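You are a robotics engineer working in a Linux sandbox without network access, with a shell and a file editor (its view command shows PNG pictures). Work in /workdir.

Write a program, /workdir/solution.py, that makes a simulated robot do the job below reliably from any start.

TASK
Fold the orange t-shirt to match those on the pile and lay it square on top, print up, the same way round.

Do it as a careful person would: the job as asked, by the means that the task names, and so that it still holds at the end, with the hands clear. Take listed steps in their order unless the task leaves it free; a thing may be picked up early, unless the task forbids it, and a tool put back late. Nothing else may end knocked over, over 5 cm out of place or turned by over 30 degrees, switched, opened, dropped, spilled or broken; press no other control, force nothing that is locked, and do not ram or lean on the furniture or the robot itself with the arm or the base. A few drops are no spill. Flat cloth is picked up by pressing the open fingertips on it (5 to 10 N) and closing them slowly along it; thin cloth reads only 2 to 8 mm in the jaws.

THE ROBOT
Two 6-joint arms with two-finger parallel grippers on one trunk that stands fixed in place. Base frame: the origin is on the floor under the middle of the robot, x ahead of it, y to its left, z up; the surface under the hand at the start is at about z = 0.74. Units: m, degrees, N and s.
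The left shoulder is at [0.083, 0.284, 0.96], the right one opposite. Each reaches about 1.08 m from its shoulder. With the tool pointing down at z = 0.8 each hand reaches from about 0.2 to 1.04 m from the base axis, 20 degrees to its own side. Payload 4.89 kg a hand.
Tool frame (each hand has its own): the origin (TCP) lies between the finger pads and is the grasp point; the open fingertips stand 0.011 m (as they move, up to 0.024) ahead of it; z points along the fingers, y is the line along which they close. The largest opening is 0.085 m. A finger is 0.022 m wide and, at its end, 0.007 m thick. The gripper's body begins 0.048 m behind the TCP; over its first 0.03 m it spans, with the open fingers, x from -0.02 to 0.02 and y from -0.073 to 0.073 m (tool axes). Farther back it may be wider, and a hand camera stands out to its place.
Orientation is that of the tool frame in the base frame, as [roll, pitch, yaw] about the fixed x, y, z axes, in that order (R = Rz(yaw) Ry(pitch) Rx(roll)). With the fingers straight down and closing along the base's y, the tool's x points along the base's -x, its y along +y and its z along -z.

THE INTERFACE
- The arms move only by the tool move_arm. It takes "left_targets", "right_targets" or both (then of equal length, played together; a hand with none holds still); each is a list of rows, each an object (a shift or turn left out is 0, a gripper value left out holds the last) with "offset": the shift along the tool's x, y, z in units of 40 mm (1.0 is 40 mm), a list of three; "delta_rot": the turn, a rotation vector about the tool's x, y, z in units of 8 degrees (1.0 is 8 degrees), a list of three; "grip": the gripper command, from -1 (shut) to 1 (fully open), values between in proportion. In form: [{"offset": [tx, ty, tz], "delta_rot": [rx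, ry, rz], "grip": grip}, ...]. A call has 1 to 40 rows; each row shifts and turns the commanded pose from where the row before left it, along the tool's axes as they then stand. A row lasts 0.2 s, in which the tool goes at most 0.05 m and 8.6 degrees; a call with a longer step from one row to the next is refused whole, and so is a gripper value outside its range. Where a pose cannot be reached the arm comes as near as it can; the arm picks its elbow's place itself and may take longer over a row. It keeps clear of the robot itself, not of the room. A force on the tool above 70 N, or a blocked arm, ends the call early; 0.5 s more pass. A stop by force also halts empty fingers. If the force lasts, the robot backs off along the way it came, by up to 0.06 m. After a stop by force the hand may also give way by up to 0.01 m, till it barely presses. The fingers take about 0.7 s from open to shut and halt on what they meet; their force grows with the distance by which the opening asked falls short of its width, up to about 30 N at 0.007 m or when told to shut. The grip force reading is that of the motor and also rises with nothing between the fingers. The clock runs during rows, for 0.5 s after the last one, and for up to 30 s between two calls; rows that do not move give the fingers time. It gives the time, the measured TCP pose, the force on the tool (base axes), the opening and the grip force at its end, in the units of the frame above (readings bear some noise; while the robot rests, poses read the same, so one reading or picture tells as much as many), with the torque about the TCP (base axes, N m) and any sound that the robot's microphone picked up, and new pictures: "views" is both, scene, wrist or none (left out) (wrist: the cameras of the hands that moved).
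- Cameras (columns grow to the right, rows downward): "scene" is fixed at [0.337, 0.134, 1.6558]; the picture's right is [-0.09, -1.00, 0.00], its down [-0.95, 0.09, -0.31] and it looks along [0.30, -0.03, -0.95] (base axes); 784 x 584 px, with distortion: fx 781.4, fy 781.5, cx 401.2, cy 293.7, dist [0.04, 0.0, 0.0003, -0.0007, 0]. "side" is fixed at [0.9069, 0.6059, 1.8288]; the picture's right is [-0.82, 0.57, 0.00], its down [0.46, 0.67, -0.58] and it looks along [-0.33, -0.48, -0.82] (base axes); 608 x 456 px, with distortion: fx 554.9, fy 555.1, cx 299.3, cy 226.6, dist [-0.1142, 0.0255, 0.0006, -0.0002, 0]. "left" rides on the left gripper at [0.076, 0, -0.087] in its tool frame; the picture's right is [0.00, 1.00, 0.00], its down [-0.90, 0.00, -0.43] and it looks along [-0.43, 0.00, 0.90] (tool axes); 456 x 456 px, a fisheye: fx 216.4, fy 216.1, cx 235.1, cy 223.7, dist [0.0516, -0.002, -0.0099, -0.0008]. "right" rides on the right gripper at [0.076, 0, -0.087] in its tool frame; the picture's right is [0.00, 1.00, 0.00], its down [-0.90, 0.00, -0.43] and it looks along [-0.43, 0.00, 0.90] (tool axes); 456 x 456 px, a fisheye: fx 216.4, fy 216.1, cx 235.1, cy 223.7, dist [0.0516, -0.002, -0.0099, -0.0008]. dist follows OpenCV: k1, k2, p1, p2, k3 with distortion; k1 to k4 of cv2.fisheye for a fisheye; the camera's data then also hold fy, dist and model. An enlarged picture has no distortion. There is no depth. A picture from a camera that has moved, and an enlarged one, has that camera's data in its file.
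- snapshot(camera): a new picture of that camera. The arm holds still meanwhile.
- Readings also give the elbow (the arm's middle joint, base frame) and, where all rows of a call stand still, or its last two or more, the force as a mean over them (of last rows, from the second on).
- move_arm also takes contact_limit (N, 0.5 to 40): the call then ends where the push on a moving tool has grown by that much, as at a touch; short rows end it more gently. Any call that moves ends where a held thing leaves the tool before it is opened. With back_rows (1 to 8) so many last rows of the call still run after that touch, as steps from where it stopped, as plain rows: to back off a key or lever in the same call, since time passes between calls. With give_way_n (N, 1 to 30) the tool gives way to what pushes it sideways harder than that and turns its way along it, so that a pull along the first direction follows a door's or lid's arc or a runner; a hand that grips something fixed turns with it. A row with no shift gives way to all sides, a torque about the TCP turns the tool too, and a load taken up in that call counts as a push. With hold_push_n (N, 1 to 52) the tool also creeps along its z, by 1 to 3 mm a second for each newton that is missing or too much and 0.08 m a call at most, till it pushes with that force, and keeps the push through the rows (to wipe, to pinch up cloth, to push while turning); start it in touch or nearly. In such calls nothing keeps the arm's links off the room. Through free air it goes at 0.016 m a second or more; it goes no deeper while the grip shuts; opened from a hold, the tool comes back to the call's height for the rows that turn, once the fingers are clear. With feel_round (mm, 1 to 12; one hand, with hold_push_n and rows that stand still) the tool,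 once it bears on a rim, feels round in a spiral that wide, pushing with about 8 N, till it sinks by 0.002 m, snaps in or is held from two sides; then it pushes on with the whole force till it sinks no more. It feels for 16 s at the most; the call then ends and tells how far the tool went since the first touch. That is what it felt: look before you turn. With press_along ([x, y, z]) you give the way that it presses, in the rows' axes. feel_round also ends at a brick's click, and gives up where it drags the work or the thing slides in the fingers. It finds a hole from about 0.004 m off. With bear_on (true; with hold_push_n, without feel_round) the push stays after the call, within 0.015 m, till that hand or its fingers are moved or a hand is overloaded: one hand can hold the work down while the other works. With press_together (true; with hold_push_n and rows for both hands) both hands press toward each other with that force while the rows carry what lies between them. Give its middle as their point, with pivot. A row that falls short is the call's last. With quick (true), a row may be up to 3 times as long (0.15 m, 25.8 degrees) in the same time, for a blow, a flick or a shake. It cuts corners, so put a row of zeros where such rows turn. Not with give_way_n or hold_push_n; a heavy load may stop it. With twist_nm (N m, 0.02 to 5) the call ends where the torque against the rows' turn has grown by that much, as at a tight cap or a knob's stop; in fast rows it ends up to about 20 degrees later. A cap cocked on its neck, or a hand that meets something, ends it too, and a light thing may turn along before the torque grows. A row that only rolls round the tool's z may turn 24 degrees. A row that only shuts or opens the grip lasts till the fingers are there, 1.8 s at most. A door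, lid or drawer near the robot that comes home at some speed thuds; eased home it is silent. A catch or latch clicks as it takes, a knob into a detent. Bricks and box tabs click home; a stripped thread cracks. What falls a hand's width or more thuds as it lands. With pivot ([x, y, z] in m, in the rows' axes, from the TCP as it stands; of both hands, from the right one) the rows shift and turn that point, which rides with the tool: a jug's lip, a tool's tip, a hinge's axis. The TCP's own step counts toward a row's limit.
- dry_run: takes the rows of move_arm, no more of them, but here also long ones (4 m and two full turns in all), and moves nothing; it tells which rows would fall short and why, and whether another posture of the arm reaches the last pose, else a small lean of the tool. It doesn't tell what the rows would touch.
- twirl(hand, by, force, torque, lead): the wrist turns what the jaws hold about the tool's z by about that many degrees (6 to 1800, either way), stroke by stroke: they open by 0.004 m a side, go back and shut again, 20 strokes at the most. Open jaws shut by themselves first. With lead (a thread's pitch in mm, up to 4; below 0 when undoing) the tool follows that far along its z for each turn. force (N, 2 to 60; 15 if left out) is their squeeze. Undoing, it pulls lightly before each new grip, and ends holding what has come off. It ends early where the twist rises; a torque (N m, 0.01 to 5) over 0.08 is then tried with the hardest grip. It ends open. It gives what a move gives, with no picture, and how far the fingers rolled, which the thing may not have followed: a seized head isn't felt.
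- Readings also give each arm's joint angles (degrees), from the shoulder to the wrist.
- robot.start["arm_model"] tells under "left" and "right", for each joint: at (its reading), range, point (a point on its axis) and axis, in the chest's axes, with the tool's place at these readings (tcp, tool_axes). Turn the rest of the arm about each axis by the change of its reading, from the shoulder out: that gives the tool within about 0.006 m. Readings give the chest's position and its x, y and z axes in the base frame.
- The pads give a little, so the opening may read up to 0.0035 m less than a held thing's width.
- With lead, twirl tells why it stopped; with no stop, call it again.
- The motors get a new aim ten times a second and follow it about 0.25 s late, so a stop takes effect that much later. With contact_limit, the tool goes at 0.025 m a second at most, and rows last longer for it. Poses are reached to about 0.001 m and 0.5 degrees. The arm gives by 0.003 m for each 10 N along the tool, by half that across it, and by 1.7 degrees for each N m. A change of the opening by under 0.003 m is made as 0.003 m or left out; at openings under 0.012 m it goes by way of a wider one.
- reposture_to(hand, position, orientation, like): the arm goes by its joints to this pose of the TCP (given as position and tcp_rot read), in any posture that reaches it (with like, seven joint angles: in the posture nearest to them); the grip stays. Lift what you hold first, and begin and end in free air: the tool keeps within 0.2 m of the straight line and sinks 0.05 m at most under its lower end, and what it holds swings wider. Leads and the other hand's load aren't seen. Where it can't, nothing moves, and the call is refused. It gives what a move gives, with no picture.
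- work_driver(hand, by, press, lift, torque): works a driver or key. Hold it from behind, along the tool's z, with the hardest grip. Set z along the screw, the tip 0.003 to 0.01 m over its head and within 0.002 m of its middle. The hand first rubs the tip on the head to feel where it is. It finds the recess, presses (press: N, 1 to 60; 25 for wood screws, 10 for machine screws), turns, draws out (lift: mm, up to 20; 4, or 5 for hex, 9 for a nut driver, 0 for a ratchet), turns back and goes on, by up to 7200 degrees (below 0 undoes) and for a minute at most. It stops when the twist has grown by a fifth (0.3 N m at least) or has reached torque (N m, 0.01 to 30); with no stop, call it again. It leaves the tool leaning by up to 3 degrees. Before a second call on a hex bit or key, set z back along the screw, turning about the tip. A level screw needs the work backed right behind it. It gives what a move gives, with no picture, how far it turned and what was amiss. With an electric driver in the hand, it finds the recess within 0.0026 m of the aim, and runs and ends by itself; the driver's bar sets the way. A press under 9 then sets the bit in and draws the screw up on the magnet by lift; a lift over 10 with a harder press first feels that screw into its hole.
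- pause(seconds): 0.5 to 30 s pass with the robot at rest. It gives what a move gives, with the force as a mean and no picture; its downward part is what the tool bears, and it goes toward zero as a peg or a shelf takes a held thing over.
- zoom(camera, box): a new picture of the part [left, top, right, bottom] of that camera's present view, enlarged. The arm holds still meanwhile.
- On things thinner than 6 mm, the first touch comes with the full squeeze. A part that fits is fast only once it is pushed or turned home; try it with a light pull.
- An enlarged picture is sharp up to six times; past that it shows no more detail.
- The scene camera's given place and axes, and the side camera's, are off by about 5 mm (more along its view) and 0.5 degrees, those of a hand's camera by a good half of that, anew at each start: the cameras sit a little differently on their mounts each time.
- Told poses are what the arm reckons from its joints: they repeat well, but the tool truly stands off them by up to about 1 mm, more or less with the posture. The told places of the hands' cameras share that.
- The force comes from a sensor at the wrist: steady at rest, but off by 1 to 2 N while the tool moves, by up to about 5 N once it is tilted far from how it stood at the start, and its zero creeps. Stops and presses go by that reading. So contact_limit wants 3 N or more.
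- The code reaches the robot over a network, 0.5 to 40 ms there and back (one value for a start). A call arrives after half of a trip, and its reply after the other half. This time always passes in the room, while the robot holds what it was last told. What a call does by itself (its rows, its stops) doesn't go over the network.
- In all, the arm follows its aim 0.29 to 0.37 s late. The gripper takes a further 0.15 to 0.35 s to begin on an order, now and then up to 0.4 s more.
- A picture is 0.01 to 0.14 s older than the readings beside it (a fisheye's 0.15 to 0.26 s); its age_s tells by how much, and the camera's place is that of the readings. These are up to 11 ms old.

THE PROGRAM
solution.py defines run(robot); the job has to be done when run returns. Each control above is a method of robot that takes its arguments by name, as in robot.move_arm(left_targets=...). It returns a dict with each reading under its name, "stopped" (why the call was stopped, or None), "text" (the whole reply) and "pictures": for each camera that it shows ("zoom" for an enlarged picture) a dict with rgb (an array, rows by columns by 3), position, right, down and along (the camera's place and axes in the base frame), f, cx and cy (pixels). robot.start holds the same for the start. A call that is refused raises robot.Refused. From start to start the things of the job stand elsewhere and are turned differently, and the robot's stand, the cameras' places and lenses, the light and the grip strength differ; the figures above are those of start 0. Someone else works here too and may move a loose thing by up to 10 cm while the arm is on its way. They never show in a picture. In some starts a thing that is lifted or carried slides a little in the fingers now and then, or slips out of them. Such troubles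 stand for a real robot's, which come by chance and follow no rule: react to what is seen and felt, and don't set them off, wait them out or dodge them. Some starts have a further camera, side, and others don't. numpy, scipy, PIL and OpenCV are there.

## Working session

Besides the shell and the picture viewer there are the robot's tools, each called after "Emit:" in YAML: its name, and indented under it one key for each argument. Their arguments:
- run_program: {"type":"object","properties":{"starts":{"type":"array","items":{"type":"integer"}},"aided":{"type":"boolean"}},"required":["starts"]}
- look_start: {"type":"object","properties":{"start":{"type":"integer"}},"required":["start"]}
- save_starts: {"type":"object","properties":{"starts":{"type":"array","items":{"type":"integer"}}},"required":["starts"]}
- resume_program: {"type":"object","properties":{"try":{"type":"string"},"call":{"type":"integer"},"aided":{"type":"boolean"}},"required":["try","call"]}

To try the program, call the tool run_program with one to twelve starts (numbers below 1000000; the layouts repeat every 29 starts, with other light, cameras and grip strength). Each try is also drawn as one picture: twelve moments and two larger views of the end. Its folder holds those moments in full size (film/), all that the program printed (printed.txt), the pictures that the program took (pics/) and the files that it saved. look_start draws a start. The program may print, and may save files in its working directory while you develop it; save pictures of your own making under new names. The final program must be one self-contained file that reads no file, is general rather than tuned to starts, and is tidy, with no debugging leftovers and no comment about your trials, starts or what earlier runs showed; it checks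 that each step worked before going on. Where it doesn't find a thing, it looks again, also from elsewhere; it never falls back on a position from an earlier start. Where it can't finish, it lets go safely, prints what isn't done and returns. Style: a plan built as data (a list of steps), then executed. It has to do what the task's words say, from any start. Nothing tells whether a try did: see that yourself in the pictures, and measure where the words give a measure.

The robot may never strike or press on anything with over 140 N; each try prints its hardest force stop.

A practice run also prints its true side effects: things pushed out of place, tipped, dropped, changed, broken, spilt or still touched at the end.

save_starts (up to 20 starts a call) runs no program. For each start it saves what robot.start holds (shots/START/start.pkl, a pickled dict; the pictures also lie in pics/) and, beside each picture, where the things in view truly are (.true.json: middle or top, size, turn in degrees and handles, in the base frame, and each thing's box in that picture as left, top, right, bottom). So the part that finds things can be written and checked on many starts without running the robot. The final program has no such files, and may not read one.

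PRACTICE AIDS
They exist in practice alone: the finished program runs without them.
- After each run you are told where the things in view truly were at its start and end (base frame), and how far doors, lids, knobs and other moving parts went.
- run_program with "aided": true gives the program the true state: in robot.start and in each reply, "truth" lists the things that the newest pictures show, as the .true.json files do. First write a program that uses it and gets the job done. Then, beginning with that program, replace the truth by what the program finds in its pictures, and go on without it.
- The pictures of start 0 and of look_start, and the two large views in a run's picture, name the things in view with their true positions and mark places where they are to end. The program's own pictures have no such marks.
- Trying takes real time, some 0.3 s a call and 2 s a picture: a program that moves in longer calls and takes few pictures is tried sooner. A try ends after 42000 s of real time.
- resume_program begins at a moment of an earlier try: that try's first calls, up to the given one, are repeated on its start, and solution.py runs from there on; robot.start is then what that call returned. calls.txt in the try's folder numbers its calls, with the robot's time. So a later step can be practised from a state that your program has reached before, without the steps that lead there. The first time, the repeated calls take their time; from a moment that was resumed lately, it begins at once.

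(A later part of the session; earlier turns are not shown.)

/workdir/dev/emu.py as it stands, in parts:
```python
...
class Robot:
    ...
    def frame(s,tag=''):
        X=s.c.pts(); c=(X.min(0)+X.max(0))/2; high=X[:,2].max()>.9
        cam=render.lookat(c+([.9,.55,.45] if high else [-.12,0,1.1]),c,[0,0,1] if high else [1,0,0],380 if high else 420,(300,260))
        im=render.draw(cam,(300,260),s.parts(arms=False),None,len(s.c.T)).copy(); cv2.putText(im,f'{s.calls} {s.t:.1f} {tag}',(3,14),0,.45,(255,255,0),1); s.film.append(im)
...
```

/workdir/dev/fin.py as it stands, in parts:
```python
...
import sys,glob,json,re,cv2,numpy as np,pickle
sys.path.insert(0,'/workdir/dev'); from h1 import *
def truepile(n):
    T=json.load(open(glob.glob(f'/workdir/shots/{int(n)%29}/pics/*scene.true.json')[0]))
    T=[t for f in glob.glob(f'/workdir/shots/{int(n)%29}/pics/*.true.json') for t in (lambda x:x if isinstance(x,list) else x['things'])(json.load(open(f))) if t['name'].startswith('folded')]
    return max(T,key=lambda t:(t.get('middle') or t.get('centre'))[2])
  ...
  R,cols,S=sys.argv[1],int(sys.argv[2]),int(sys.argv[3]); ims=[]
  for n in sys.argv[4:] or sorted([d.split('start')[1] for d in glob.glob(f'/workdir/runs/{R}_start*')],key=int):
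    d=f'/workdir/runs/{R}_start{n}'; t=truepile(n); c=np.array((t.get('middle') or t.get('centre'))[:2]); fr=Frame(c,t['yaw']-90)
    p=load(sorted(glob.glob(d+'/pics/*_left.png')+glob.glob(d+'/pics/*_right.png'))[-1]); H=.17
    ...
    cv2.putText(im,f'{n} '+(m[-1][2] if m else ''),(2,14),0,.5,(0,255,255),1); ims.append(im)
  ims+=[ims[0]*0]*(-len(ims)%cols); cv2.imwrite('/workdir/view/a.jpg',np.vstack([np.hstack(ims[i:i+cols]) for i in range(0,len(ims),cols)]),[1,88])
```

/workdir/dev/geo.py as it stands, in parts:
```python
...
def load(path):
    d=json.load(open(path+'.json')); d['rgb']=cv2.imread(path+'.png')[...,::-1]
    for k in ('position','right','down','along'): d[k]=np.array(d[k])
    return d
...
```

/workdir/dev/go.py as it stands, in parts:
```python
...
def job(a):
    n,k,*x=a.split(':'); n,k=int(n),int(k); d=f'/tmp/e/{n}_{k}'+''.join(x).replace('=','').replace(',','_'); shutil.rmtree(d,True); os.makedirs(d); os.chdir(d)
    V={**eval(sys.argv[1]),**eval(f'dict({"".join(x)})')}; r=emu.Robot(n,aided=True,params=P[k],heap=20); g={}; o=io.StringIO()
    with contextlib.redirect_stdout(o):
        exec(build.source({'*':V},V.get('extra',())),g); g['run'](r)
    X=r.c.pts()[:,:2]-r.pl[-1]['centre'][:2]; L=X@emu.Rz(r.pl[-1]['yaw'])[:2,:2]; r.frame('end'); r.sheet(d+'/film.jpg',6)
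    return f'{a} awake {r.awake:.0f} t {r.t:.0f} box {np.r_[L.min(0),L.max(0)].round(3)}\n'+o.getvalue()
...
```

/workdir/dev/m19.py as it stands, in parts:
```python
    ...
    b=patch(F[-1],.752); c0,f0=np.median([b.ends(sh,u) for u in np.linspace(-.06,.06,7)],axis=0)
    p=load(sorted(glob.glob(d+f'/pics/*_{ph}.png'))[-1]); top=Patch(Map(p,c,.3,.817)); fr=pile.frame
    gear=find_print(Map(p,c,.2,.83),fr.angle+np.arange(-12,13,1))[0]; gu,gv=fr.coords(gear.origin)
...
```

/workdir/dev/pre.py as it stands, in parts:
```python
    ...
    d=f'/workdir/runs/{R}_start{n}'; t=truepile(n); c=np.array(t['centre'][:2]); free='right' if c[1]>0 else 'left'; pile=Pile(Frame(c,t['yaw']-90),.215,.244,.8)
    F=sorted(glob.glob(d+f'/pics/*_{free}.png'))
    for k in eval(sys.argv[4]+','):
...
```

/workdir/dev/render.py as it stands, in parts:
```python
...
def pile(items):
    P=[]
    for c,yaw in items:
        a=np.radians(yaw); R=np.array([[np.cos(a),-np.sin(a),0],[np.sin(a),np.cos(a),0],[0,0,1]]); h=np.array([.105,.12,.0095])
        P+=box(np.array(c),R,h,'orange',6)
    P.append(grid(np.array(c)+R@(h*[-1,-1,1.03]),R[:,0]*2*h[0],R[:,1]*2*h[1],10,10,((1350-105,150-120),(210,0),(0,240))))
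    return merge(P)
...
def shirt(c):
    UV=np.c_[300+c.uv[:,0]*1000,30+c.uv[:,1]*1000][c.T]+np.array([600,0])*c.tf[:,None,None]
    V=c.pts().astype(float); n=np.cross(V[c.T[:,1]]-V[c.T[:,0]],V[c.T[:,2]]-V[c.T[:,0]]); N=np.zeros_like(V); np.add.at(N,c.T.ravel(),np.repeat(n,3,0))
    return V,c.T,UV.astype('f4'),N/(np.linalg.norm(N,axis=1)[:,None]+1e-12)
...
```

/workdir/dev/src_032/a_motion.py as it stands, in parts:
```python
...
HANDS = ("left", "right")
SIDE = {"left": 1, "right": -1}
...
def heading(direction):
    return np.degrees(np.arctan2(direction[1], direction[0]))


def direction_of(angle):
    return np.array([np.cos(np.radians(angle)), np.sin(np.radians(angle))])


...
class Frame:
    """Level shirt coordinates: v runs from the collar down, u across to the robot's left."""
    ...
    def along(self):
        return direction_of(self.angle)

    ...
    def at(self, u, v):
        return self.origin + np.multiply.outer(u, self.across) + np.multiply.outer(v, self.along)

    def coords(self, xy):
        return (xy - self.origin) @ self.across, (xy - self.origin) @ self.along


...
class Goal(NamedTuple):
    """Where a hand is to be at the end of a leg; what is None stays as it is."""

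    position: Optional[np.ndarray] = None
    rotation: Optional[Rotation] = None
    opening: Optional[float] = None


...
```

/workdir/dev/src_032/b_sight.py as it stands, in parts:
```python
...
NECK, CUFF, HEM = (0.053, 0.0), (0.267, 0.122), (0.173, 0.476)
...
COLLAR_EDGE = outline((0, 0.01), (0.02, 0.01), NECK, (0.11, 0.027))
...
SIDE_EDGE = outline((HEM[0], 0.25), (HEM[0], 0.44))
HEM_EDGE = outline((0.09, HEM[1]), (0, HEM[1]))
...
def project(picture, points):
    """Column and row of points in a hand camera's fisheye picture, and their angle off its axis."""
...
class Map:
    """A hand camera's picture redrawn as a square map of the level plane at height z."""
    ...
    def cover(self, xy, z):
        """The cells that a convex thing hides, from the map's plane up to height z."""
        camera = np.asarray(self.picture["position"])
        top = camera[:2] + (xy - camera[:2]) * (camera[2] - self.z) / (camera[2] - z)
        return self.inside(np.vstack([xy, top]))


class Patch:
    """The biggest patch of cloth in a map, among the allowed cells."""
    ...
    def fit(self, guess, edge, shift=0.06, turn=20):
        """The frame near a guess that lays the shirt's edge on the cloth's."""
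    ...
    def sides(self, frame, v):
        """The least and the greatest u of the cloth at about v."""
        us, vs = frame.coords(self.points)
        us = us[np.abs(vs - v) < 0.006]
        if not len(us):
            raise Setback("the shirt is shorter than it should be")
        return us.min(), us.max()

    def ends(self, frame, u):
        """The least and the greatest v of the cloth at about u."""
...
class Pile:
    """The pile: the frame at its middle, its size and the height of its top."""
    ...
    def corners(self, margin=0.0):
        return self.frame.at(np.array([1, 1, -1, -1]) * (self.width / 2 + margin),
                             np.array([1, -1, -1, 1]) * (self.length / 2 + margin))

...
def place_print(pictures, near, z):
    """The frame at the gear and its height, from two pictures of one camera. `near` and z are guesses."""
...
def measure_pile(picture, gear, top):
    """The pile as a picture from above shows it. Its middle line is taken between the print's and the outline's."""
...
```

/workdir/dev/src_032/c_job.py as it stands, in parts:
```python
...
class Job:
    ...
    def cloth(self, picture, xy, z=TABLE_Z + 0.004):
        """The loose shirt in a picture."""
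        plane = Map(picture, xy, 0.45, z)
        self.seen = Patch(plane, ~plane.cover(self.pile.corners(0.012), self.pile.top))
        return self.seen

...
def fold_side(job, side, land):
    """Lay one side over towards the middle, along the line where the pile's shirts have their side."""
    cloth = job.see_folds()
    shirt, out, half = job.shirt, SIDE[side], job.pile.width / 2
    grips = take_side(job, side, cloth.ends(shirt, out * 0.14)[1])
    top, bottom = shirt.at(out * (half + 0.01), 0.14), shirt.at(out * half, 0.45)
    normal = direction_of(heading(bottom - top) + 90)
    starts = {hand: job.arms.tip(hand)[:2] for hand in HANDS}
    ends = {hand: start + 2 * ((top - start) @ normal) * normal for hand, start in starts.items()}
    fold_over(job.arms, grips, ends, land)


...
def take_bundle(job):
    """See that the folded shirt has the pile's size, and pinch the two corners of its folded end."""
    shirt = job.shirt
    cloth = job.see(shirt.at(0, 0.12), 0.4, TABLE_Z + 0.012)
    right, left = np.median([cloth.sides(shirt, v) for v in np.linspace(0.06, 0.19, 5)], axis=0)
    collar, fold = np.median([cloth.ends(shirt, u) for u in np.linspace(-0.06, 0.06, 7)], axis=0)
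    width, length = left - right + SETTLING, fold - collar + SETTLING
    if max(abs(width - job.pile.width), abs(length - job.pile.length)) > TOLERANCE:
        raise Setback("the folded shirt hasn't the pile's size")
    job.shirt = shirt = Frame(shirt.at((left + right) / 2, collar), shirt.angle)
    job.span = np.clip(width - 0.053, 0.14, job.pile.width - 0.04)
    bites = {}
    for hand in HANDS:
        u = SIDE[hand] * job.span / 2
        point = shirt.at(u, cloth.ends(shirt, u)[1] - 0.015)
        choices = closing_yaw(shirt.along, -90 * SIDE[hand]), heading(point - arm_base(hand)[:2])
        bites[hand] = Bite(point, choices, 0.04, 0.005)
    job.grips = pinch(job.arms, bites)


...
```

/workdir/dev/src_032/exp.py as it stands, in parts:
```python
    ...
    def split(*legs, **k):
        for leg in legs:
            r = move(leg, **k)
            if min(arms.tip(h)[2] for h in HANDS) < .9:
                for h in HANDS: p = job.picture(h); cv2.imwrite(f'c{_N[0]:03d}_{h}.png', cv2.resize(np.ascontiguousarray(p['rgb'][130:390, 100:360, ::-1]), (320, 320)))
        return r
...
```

View /workdir/view/f032.jpg

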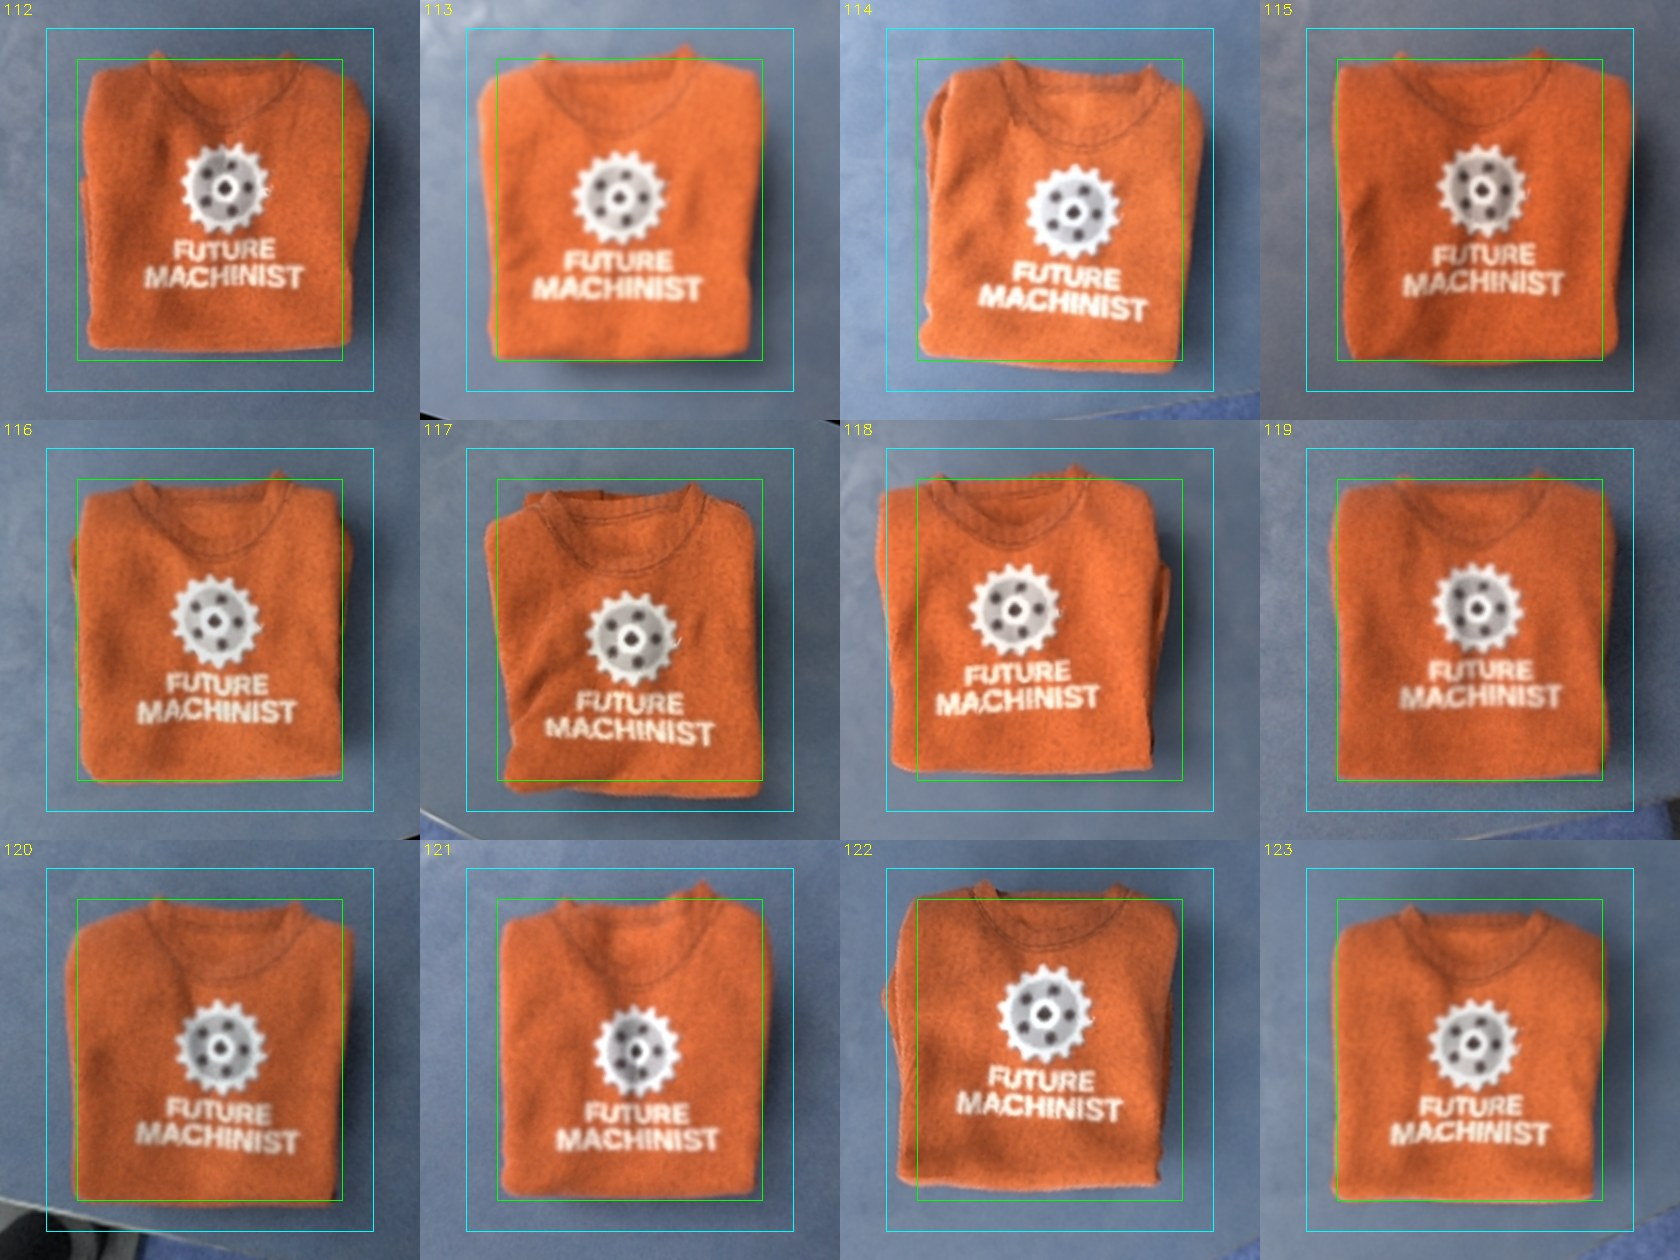

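```bash
cd /workdir; cat > dev/m32.py <<'E'
import sys; sys.path.insert(0,'/workdir/dev')
from fin import *
R=sys.argv[1]; ims=[]; rows=[]
for n in sorted([d.split('start')[1] for d in glob.glob(f'/workdir/runs/{R}_start*')],key=int):
    d=f'/workdir/runs/{R}_start{n}'; t=truepile(n); c=np.array(t['centre'][:2]); free,ph=('right','left') if c[1]>0 else ('left','right'); pile=Pile(Frame(c,t['yaw']-90),.215,.244,.8)
    F=sorted(glob.glob(d+f'/pics/*_{free}.png')); P=sorted(glob.glob(d+f'/pics/*_{ph}.png'))
    def patch(f,z):
        pl=Map(load(f),np.array([.7,0]),.45,z); return Patch(pl,~pl.cover(pile.corners(.012),.8))
    k=max(i for i,f in enumerate(F) if i>1 and patch(f,.744).area>.15)-1
    cl=patch(F[k],.744); a=0 if pile.frame.along[0]<0 else 180; g0=Frame(cl.middle-.22*direction_of(a),a)
    body=cl.fit(g0,np.hstack([COLLAR_EDGE,SIDE_EDGE,HEM_EDGE]),.08,30); neck=cl.fit(body,COLLAR_EDGE,.02,8).origin; sh=Frame(neck,heading(body.at(0,HEM[1])-neck))
    b=patch(F[-1],.752); r,l=np.median([b.sides(sh,v) for v in np.linspace(.06,.19,5)],axis=0); mid=(r+l)/2
    dv=b.ends(sh,mid+.08)[1]-b.ends(sh,mid-.08)[1]; nk=sh.coords(b.fit(sh,COLLAR_EDGE[:,abs(COLLAR_EDGE[0])<.08],.02,8).origin)[0]
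    S=np.array([b.sides(sh,v) for v in (.06,.1,.14,.18,.21)])
    # final, relative to the pile as the program measured it
    i=[j for j,f in enumerate(P) if f>F[-1].replace(free,'zzz')][0]
    g,top=place_print([load(P[i-1]),load(P[i-2])],pile.frame,.8) if len(P)-i==2 else (None,None)
    fr=pile.frame
    p=load(P[i+1])
    if g is None:
        g,top=place_print([load(P[i-1]),load(P[i-2])],Frame(np.array(load(P[i-1])['position'][:2]),fr.angle),.8)
    mp=measure_pile(load(P[i-1]),g,top); fr=mp.frame
    tp=Patch(Map(p,fr.origin,.3,.817)); gear,z=place_print([p,load(P[i])],fr,.82); gu,gv=fr.coords(gear.origin)
    T=np.array([tp.sides(fr,v) for v in (-.09,-.06,-.02,.03,.09)])
    sk=(gear.angle-fr.angle)*np.sign(fr.along[0])
    f=lambda x:' '.join('%3.0f'%(1e3*y) for y in np.ravel(x))
    print(n,'dv',f(dv),'neck',f(nk-mid),'mid',f(S.mean(1)-mid),'w',f(S[:,1]-S[:,0]),'| pile w,l',f([mp.width,mp.length]),'err u,v,a',f(pile.frame.coords(fr.origin)),'%2.0f'%(fr.angle-pile.frame.angle),'| gear',f([gu,gv]),'skew %2.0f'%sk,'mid',f(T.mean(1)),'w',f(T[:,1]-T[:,0]))
    H=.17; Sz=420; gg=(np.arange(Sz)+.5)/Sz*2*H-H; V,U=np.meshgrid(gg,gg,indexing='ij'); xy=sh.at(mid-U,V+.12); q=load(F[-1]); col,row,_=project(q,np.dstack([xy,np.full((Sz,Sz),.752)]))
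    im=cv2.remap(np.ascontiguousarray(q['rgb'][...,::-1]),col.astype('f4'),row.astype('f4'),cv2.INTER_CUBIC); px=lambda u,v:(int((u+H)/2/H*Sz),int((v+H)/2/H*Sz))
    cv2.rectangle(im,px(-.1075,-.122),px(.1075,.122),(0,255,0),1); cv2.putText(im,n,(2,14),0,.5,(0,255,255),1); ims.append(im)
cols=4; ims+=[ims[0]*0]*(-len(ims)%cols); cv2.imwrite('/workdir/view/a.jpg',np.vstack([np.hstack(ims[i:i+cols]) for i in range(0,len(ims),cols)]),[1,85])
E
python3 dev/m32.py 032
```

```text
112 dv   0 neck  -2 mid   1   0  -2  -1  -2 w 212 210 204 210 214 | pile w,l 212 238 err u,v,a  -2  58 -1 | gear -10 -18 skew -1 mid  -9 -11  -9  -8  -9 w 215 229 226 213 209
113 dv  -4 neck   1 mid  -1  -1   1   3   5 w 214 210 209 207 205 | pile w,l 214 240 err u,v,a   0   0 -0 | gear   8 -11 skew -0 mid   7   5   7   6   7 w 225 225 218 208 208
114 dv   4 neck  -1 mid   1  -0  -1   1   1 w 217 214 210 207 208 | pile w,l 215 239 err u,v,a  -1   0 -0 | gear -17   0 skew  5 mid -11 -10 -10  -8  -3 w 209 221 214 208 205
115 dv   1 neck  14 mid   0   1  -1  -1  -2 w 226 224 222 216 220 | pile w,l 213 236 err u,v,a  -3   1  0 | gear  -7 -17 skew -1 mid  -8  -9  -9  -7  -6 w 238 240 234 222 219
116 dv  -4 neck   3 mid   2   1  -1  -5  -4 w 204 204 202 204 208 | pile w,l 212 236 err u,v,a  -1   1  0 | gear  -3  -9 skew -0 mid  -1  -0  -0   2  -0 w 208 224 214 211 207
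117 dv  -1 neck  -5 mid  -2  -1   1   1   1 w 206 206 206 204 206 | pile w,l 212 238 err u,v,a  -2  -3  0 | gear   3   8 skew -2 mid  -3  -5  -3   1   8 w 201 215 209 204 200
118 dv -10 neck   3 mid   1   1  -1  -1   1 w 206 208 208 206 210 | pile w,l 212 238 err u,v,a 215   6  7 | gear  14 -11 skew -2 mid  11  10   5   6   8 w 216 224 228 214 206
119 dv  -5 neck   1 mid  -0   0   0   1   1 w 216 214 208 210 216 | pile w,l 212 235 err u,v,a   0   1  0 | gear  -7 -20 skew -0 mid  -3  -4  -3  -3  -3 w 220 226 221 212 216
120 dv  -4 neck  -9 mid  -1  -1   1   3   5 w 219 217 212 213 211 | pile w,l 212 237 err u,v,a   2   3  0 | gear -10  -6 skew  4 mid  -4  -1  -0   1   2 w 222 227 223 212 210
121 dv   1 neck  21 mid  -1  -0  -1   0   1 w 220 216 214 210 214 | pile w,l 214 239 err u,v,a   0  -3  0 | gear  -6   2 skew  0 mid  -5  -6  -5  -3  -1 w 211 216 214 209 202
122 dv   6 neck   9 mid   3   1  -0  -4  -7 w 218 215 211 211 210 | pile w,l 210 236 err u,v,a  -5  -5  0 | gear   1 -23 skew -4 mid  -5  -9 -12  -7 -11 w 220 223 226 213 208
123 dv  -7 neck   0 mid   0   1  -1   0   0 w 217 215 212 215 217 | pile w,l 213 240 err u,v,a   3 124 -0 | gear  -7 -15 skew  2 mid  -5  -4  -4  -2  -0 w 215 217 215 206 205
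```

View /workdir/view/a.jpg

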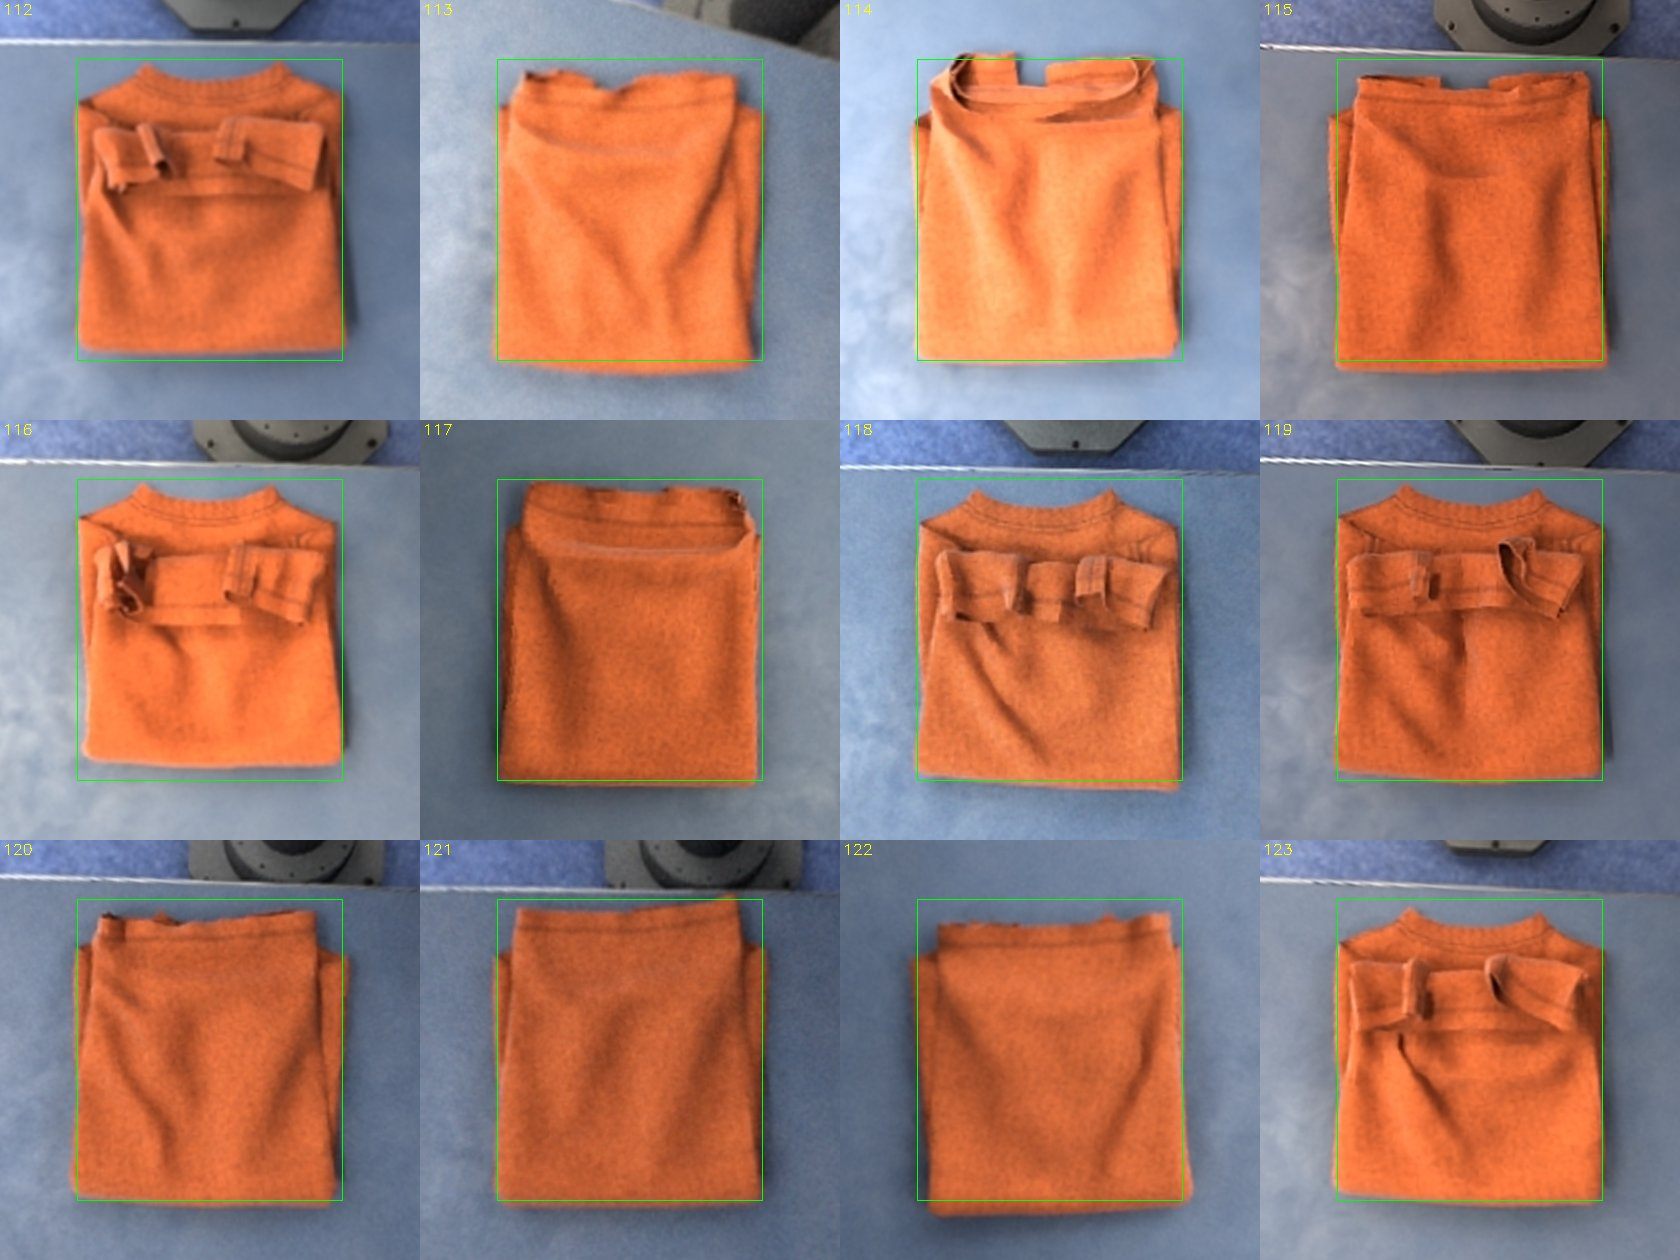

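```bash
cd /workdir; python3 - <<'E'
p='src/c_job.py'; s=open(p).read()
assert s.count('half + 0.01), 0.14')==1
s=s.replace('half + 0.01), 0.14','half + 0.007), 0.14')
old='''    bites = {}
    for hand in HANDS:
        u = SIDE[hand] * job.span / 2
        point = shirt.at(u, cloth.ends(shirt, u)[1] - 0.015)
'''
new='''    end = np.mean([cloth.ends(shirt, side * job.span / 2)[1] for side in (1, -1)])
    bites = {}
    for hand in HANDS:
        point = shirt.at(SIDE[hand] * job.span / 2, end - 0.015)
'''
assert old in s
s=s.replace(old,new); open(p,'w').write(s)
E
cat src/a_motion.py src/b_sight.py src/c_job.py > solution.py; diff dev/solution_032.py solution.py; cp solution.py dev/solution_033.py; cp -r src dev/src_033; timeout 400 python3 dev/go.py "dict(setbacks=0,tmax=230,lenient=('size',))" 1:0 4:0 | cut -c1-200; grep -h -A8 "== take_bundle" /tmp/e/4_0/log.txt | cut -c1-160 | head -12; cmp solution.py dev/solution_033.py
```

```text
1010c1010
<     top, bottom = shirt.at(out * (half + 0.01), 0.14), shirt.at(out * half, 0.45)
---
>     top, bottom = shirt.at(out * (half + 0.007), 0.14), shirt.at(out * half, 0.45)
1167a1168
>     end = np.mean([cloth.ends(shirt, side * job.span / 2)[1] for side in (1, -1)])
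1170,1171c1171
<         u = SIDE[hand] * job.span / 2
<         point = shirt.at(u, cloth.ends(shirt, u)[1] - 0.015)
---
>         point = shirt.at(SIDE[hand] * job.span / 2, end - 0.015)
1:0 awake 66 t 115 box [-0.58   0.081 -0.285  0.378]
CRASH

4:0 awake 82 t 140 box [-0.514 -0.07  -0.163  0.418]
Couldn't even the sides: the sides aren't folded in evenly.
Not done: even the sides, fold the hem up, have the pile within reach, take the folded shirt, lay it on the pile, pat it down, check the pile, leave the pile in its place.
```

```bash
cd /workdir; tail -6 /tmp/e/1_0/log.txt | cut -c1-170; grep SETBACK /tmp/e/1_0/log.txt; cat > /tmp/tb.py <<'E'
import sys; sys.path.insert(0,'/workdir/dev')
from fin import *
import h1
f=sorted(glob.glob('/workdir/runs/032_start119/pics/*_left.png'))[-1]
class J: pass
j=J(); j.arms=None; j.pile=Pile(Frame(np.array([.652,-.329]),168),.212,.235,.8)
pl=Map(load(f),np.array([.7,0]),.45,.752); c=Patch(pl,~pl.cover(j.pile.corners(.012),.8)); j.see=lambda *a:c; j.shirt=Frame(c.middle-[.12,0],0)
h1.g['pinch']=lambda a,b:print(b); h1.g['take_bundle'](j)
E
python3 /tmp/tb.py
```

```text
  File "<string>", line 1414, in run
  File "<string>", line 1305, in run
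  File "<string>", line 1399, in g
  File "<string>", line 1181, in stack
AttributeError: 'NoneType' object has no attribute 'items'

SETBACK take_bundle the folded shirt hasn't the pile's size None
{'left': Bite(point=array([0.695, 0.206]), yaws=(np.float64(-90.0), np.float64(-18.624221591998953)), opening=0.04, thickness=0.005, floor=0.74, max_lean=45), 'right': Bite(point=array([0.695, 0.042]), yaws=(np.float64(90.0), np.float64(36.038101927158365)), opening=0.04, thickness=0.005, floor=0.74, max_lean=45)}
```

Emit:
run_program:
  starts: [124,125,126,127,128,129,130,131,132,133,134,135]

```text
start 124: the program ran to its end; ended at 195 s after 105 calls; force stops 0; side effects: none; picture: runs/033_start124/film.png
truly, at the start (base frame, m): orange t-shirt middle [0.7, -0.035, 0.766], its own corners (two of the hem, then the upper outer ends) [[0.643, -0.049, 0.746], [0.676, -0.007, 0.742], [0.705, -0.069, 0.741], [0.72, 0.11, 0.747]], the middle of its top edge [0.746, -0.002, 0.742], 21% lying open; folded orange t-shirt middle [0.741, -0.305, 0.792], turned -111.0 degrees; folded orange t-shirt middle [0.747, -0.304, 0.771], turned -109.0 degrees; folded orange t-shirt middle [0.74, -0.306, 0.75], turned -112.0 degrees
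truly, at the end (base frame, m): orange t-shirt middle [0.741, -0.296, 0.814], its own corners (two of the hem, then the upper outer ends) [[0.865, -0.241, 0.801], [0.783, -0.388, 0.806], [0.754, -0.358, 0.817], [0.785, -0.278, 0.807]], the middle of its top edge [0.866, -0.341, 0.789], 30% lying open
The shirt reaches at most 1.5 cm over the pile's edges, its print lies 1.0 cm off the middle, and nothing sticks out by more than 0.6 cm.
The shirt is folded and lies on the pile.

start 125: the program ran to its end; ended at 199 s after 106 calls; force stops 0; side effects: none; picture: runs/033_start125/film.png
truly, at the start (base frame, m): orange t-shirt middle [0.636, 0.003, 0.766], its own corners (two of the hem, then the upper outer ends) [[0.58, -0.018, 0.746], [0.609, 0.028, 0.742], [0.645, -0.031, 0.741], [0.64, 0.149, 0.747]], the middle of its top edge [0.678, 0.04, 0.742], 20% lying open; folded orange t-shirt middle [0.687, -0.28, 0.792], turned -65.0 degrees; folded orange t-shirt middle [0.69, -0.274, 0.771], turned -64.0 degrees; folded orange t-shirt middle [0.688, -0.282, 0.75], turned -67.0 degrees
truly, at the end (base frame, m): orange t-shirt middle [0.67, -0.281, 0.815], its own corners (two of the hem, then the upper outer ends) [[0.752, -0.188, 0.811], [0.779, -0.291, 0.809], [0.686, -0.301, 0.812], [0.681, -0.201, 0.814]], the middle of its top edge [0.797, -0.252, 0.804], 29% lying open
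The shirt reaches at most 1.4 cm over the pile's edges, its print lies 0.6 cm off the middle, and nothing sticks out by more than 0.4 cm.
The shirt is folded and lies on the pile.

start 126: the program ran to its end; ended at 296 s after 155 calls; force stops 0; side effects: none; picture: runs/033_start126/film.png
truly, at the start (base frame, m): orange t-shirt middle [0.749, 0.018, 0.766], its own corners (two of the hem, then the upper outer ends) [[0.69, 0.017, 0.746], [0.732, 0.05, 0.742], [0.746, -0.017, 0.741], [0.802, 0.154, 0.747]], the middle of its top edge [0.801, 0.039, 0.742], 20% lying open; folded orange t-shirt middle [0.78, -0.391, 0.792], turned -81.0 degrees; folded orange t-shirt middle [0.786, -0.38, 0.771], turned -80.0 degrees; folded orange t-shirt middle [0.782, -0.387, 0.75], turned -83.0 degrees
truly, at the end (base frame, m): orange t-shirt middle [0.772, -0.398, 0.816], its own corners (two of the hem, then the upper outer ends) [[0.857, -0.286, 0.806], [0.855, -0.462, 0.804], [0.825, -0.458, 0.822], [0.818, -0.371, 0.816]], the middle of its top edge [0.9, -0.386, 0.804], 30% lying open
Couldn't lay it out: stopped in row 2 (left hand): the held thing left the tool; the commanded pose is now the measured one.
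The shirt reaches at most 1.4 cm over the pile's edges, its print lies 0.9 cm off the middle, and nothing sticks out by more than 0.6 cm.
The shirt is folded and lies on the pile.

start 127: the program ran to its end; ended at 223 s after 117 calls; force stops 0; side effects: none; picture: runs/033_start127/film.png
truly, at the start (base frame, m): orange t-shirt middle [0.756, 0.066, 0.766], its own corners (two of the hem, then the upper outer ends) [[0.696, 0.067, 0.746], [0.739, 0.099, 0.742], [0.752, 0.031, 0.741], [0.814, 0.2, 0.747]], the middle of its top edge [0.808, 0.085, 0.742], 20% lying open; folded orange t-shirt middle [0.758, -0.233, 0.792], turned -89.0 degrees; folded orange t-shirt middle [0.766, -0.226, 0.771], turned -88.0 degrees; folded orange t-shirt middle [0.757, -0.234, 0.75], turned -91.0 degrees
truly, at the end (base frame, m): orange t-shirt middle [0.749, -0.225, 0.815], its own corners (two of the hem, then the upper outer ends) [[0.837, -0.19, 0.81], [0.847, -0.261, 0.806], [0.776, -0.281, 0.818], [0.776, -0.176, 0.811]], the middle of its top edge [0.878, -0.214, 0.803], 27% lying open
The shirt reaches at most 1.0 cm over the pile's edges, its print lies 1.2 cm off the middle, and nothing sticks out by more than 0.4 cm.
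The shirt is folded and lies on the pile.

start 128: the program ran to its end; ended at 201 s after 106 calls; force stops 0; side effects: none; picture: runs/033_start128/film.png
truly, at the start (base frame, m): orange t-shirt middle [0.555, 0.023, 0.766], its own corners (two of the hem, then the upper outer ends) [[0.495, 0.025, 0.746], [0.539, 0.056, 0.742], [0.55, -0.012, 0.741], [0.614, 0.156, 0.747]], the middle of its top edge [0.607, 0.041, 0.742], 20% lying open; folded orange t-shirt middle [0.605, -0.363, 0.792], turned -59.0 degrees; folded orange t-shirt middle [0.606, -0.357, 0.771], turned -58.0 degrees; folded orange t-shirt middle [0.605, -0.365, 0.75], turned -60.0 degrees
truly, at the end (base frame, m): orange t-shirt middle [0.584, -0.364, 0.814], its own corners (two of the hem, then the upper outer ends) [[0.655, -0.256, 0.813], [0.705, -0.344, 0.808], [0.606, -0.383, 0.817], [0.575, -0.331, 0.808]], the middle of its top edge [0.687, -0.294, 0.807], 27% lying open; folded orange t-shirt middle [0.605, -0.363, 0.792], turned -59.0 degrees; folded orange t-shirt middle [0.606, -0.357, 0.771], turned -58.0 degrees
The shirt reaches at most 1.1 cm over the pile's edges, its print lies 0.7 cm off the middle, and nothing sticks out by more than 0.2 cm.
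The shirt is folded and lies on the pile.

start 129: the program ran to its end; ended at 177 s after 97 calls; force stops 0; side effects: none; picture: runs/033_start129/film.png
truly, at the start (base frame, m): orange t-shirt middle [0.755, -0.04, 0.766], its own corners (two of the hem, then the upper outer ends) [[0.815, -0.032, 0.746], [0.777, -0.07, 0.742], [0.754, -0.005, 0.741], [0.72, -0.182, 0.747]], the middle of its top edge [0.707, -0.067, 0.742], 20% lying open; folded orange t-shirt middle [0.657, 0.411, 0.792], turned 86.0 degrees; folded orange t-shirt middle [0.653, 0.408, 0.771], turned 87.0 degrees; folded orange t-shirt middle [0.659, 0.416, 0.75], turned 85.0 degrees
truly, at the end (base frame, m): orange t-shirt middle [0.671, 0.407, 0.815], its own corners (two of the hem, then the upper outer ends) [[0.556, 0.359, 0.806], [0.563, 0.461, 0.807], [0.644, 0.427, 0.811], [0.637, 0.368, 0.812]], the middle of its top edge [0.547, 0.414, 0.804], 27% lying open; folded orange t-shirt middle [0.658, 0.411, 0.792], turned 86.0 degrees; folded orange t-shirt middle [0.653, 0.408, 0.771], turned 87.0 degrees
The shirt reaches at most 1.0 cm over the pile's edges, its print lies 0.3 cm off the middle, and nothing sticks out by more than 0.2 cm.
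The shirt is folded and lies on the pile.

start 130: the program ran to its end; ended at 199 s after 107 calls; force stops 0; side effects: none; picture: runs/033_start130/film.png
truly, at the start (base frame, m): orange t-shirt middle [0.765, -0.073, 0.766], its own corners (two of the hem, then the upper outer ends) [[0.722, -0.114, 0.746], [0.73, -0.061, 0.742], [0.787, -0.1, 0.741], [0.711, 0.063, 0.747]], the middle of its top edge [0.789, -0.022, 0.742], 20% lying open; folded orange t-shirt middle [0.775, -0.397, 0.792], turned -74.0 degrees; folded orange t-shirt middle [0.78, -0.387, 0.771], turned -72.0 degrees; folded orange t-shirt middle [0.777, -0.392, 0.75], turned -75.0 degrees
truly, at the end (base frame, m): orange t-shirt middle [0.768, -0.388, 0.814], its own corners (two of the hem, then the upper outer ends) [[0.835, -0.314, 0.806], [0.88, -0.449, 0.806], [0.789, -0.392, 0.82], [0.782, -0.342, 0.814]], the middle of its top edge [0.891, -0.338, 0.791], 30% lying open
The shirt reaches at most 1.5 cm over the pile's edges, its print lies 1.5 cm off the middle, and nothing sticks out by more than 0.3 cm.
The shirt is folded and lies on the pile.

start 131: the program ran to its end; ended at 611 s after 301 calls; force stops 0; side effects: none; picture: runs/033_start131/film.png
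truly, at the start (base frame, m): orange t-shirt middle [0.747, 0.092, 0.766], its own corners (two of the hem, then the upper outer ends) [[0.689, 0.077, 0.746], [0.721, 0.12, 0.742], [0.752, 0.058, 0.741], [0.765, 0.237, 0.747]], the middle of its top edge [0.792, 0.125, 0.742], 20% lying open; folded orange t-shirt middle [0.739, -0.34, 0.792], turned -104.0 degrees; folded orange t-shirt middle [0.744, -0.344, 0.771], turned -103.0 degrees; folded orange t-shirt middle [0.737, -0.346, 0.75], turned -106.0 degrees
truly, at the end (base frame, m): orange t-shirt middle [0.724, -0.329, 0.815], its own corners (two of the hem, then the upper outer ends) [[0.827, -0.303, 0.828], [0.769, -0.419, 0.828], [0.76, -0.367, 0.807], [0.761, -0.282, 0.819]], the middle of its top edge [0.848, -0.348, 0.804], 27% lying open
Couldn't check the pile: the shirt isn't folded neatly.
Couldn't see that the hem lies open: the shirt hasn't come open.
Couldn't see that the hem lies open: the shirt hasn't come open.
The shirt reaches at most 1.2 cm over the pile's edges, its print lies 1.1 cm off the middle, and nothing sticks out by more than 0.9 cm.
The shirt is folded and lies on the pile.

start 132: the program ran to its end; ended at 196 s after 105 calls; force stops 0; side effects: none; picture: runs/033_start132/film.png
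truly, at the start (base frame, m): orange t-shirt middle [0.531, 0.047, 0.766], its own corners (two of the hem, then the upper outer ends) [[0.479, 0.017, 0.746], [0.499, 0.067, 0.742], [0.545, 0.015, 0.741], [0.51, 0.191, 0.747]], the middle of its top edge [0.566, 0.09, 0.742], 21% lying open; folded orange t-shirt middle [0.602, -0.209, 0.792], turned -100.0 degrees; folded orange t-shirt middle [0.607, -0.212, 0.771], turned -99.0 degrees; folded orange t-shirt middle [0.601, -0.218, 0.75], turned -102.0 degrees
truly, at the end (base frame, m): orange t-shirt middle [0.581, -0.201, 0.812], its own corners (two of the hem, then the upper outer ends) [[0.698, -0.088, 0.755], [0.662, -0.292, 0.81], [0.586, -0.22, 0.81], [0.622, -0.175, 0.819]], the middle of its top edge [0.701, -0.238, 0.804], 30% lying open
The shirt reaches at most 2.0 cm over the pile's edges, its print lies 0.3 cm off the middle, and nothing sticks out by more than 0.9 cm.
The shirt is folded and lies on the pile.

start 133: the program ran to its end; ended at 291 s after 148 calls; force stops 0; side effects: none; picture: runs/033_start133/film.png
truly, at the start (base frame, m): orange t-shirt middle [0.568, -0.011, 0.766], its own corners (two of the hem, then the upper outer ends) [[0.509, -0.018, 0.746], [0.547, 0.02, 0.742], [0.569, -0.046, 0.741], [0.607, 0.13, 0.747]], the middle of its top edge [0.617, 0.015, 0.742], 20% lying open; folded orange t-shirt middle [0.511, -0.285, 0.792], turned -77.0 degrees; folded orange t-shirt middle [0.517, -0.274, 0.771], turned -76.0 degrees; folded orange t-shirt middle [0.513, -0.281, 0.75], turned -79.0 degrees
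truly, at the end (base frame, m): orange t-shirt middle [0.506, -0.282, 0.815], its own corners (two of the hem, then the upper outer ends) [[0.583, -0.177, 0.819], [0.613, -0.334, 0.805], [0.562, -0.352, 0.82], [0.551, -0.28, 0.815]], the middle of its top edge [0.628, -0.243, 0.798], 28% lying open; folded orange t-shirt middle [0.511, -0.285, 0.792], turned -77.0 degrees
Couldn't see that the hem lies open: the shirt hasn't come open.
The shirt reaches at most 0.7 cm over the pile's edges, its print lies 0.9 cm off the middle, and nothing sticks out by more than 0.2 cm.
The shirt is folded and lies on the pile.

start 134: the program ran to its end; ended at 697 s after 344 calls; force stops 0; side effects: none; picture: runs/033_start134/film.png
truly, at the start (base frame, m): orange t-shirt middle [0.652, -0.031, 0.766], its own corners (two of the hem, then the upper outer ends) [[0.61, -0.075, 0.746], [0.616, -0.021, 0.742], [0.674, -0.058, 0.741], [0.591, 0.102, 0.747]], the middle of its top edge [0.673, 0.02, 0.742], 20% lying open; folded orange t-shirt middle [0.657, -0.391, 0.792], turned -111.0 degrees; folded orange t-shirt middle [0.662, -0.389, 0.771], turned -110.0 degrees; folded orange t-shirt middle [0.655, -0.391, 0.75], turned -113.0 degrees
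truly, at the end (base frame, m): orange t-shirt middle [0.648, -0.389, 0.816], its own corners (two of the hem, then the upper outer ends) [[0.73, -0.372, 0.811], [0.7, -0.467, 0.804], [0.635, -0.419, 0.811], [0.685, -0.355, 0.819]], the middle of its top edge [0.757, -0.44, 0.805], 28% lying open; folded orange t-shirt middle [0.657, -0.391, 0.792], turned -111.0 degrees
Couldn't see that the hem lies open: the shirt hasn't come open.
Couldn't see that the hem lies open: the shirt hasn't come open.
Couldn't lay it out: stopped in row 2 (left hand): the held thing left the tool; the commanded pose is now the measured one.
Couldn't see that it lies flat: its print is up.
Couldn't lay it out: no cloth in the left hand.
Couldn't see that it lies flat: its print is up.
The shirt reaches at most 1.1 cm over the pile's edges, its print lies 0.3 cm off the middle, and nothing sticks out by more than 0.5 cm.
The shirt is folded and lies on the pile.

start 135: the program ran to its end; ended at 178 s after 96 calls; force stops 0; side effects: none; picture: runs/033_start135/film.png
truly, at the start (base frame, m): orange t-shirt middle [0.724, -0.078, 0.766], its own corners (two of the hem, then the upper outer ends) [[0.784, -0.075, 0.746], [0.743, -0.11, 0.742], [0.727, -0.043, 0.741], [0.675, -0.216, 0.747]], the middle of its top edge [0.673, -0.1, 0.742], 21% lying open; folded orange t-shirt middle [0.684, 0.288, 0.792], turned 83.0 degrees; folded orange t-shirt middle [0.679, 0.288, 0.771], turned 84.0 degrees; folded orange t-shirt middle [0.685, 0.295, 0.75], turned 82.0 degrees
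truly, at the end (base frame, m): orange t-shirt middle [0.691, 0.288, 0.814], its own corners (two of the hem, then the upper outer ends) [[0.586, 0.228, 0.807], [0.596, 0.351, 0.807], [0.648, 0.333, 0.81], [0.663, 0.244, 0.81]], the middle of its top edge [0.559, 0.312, 0.793], 30% lying open
The shirt reaches at most 0.9 cm over the pile's edges, its print lies 0.7 cm off the middle, and nothing sticks out by more than 0.7 cm.
The shirt is folded and lies on the pile.
```

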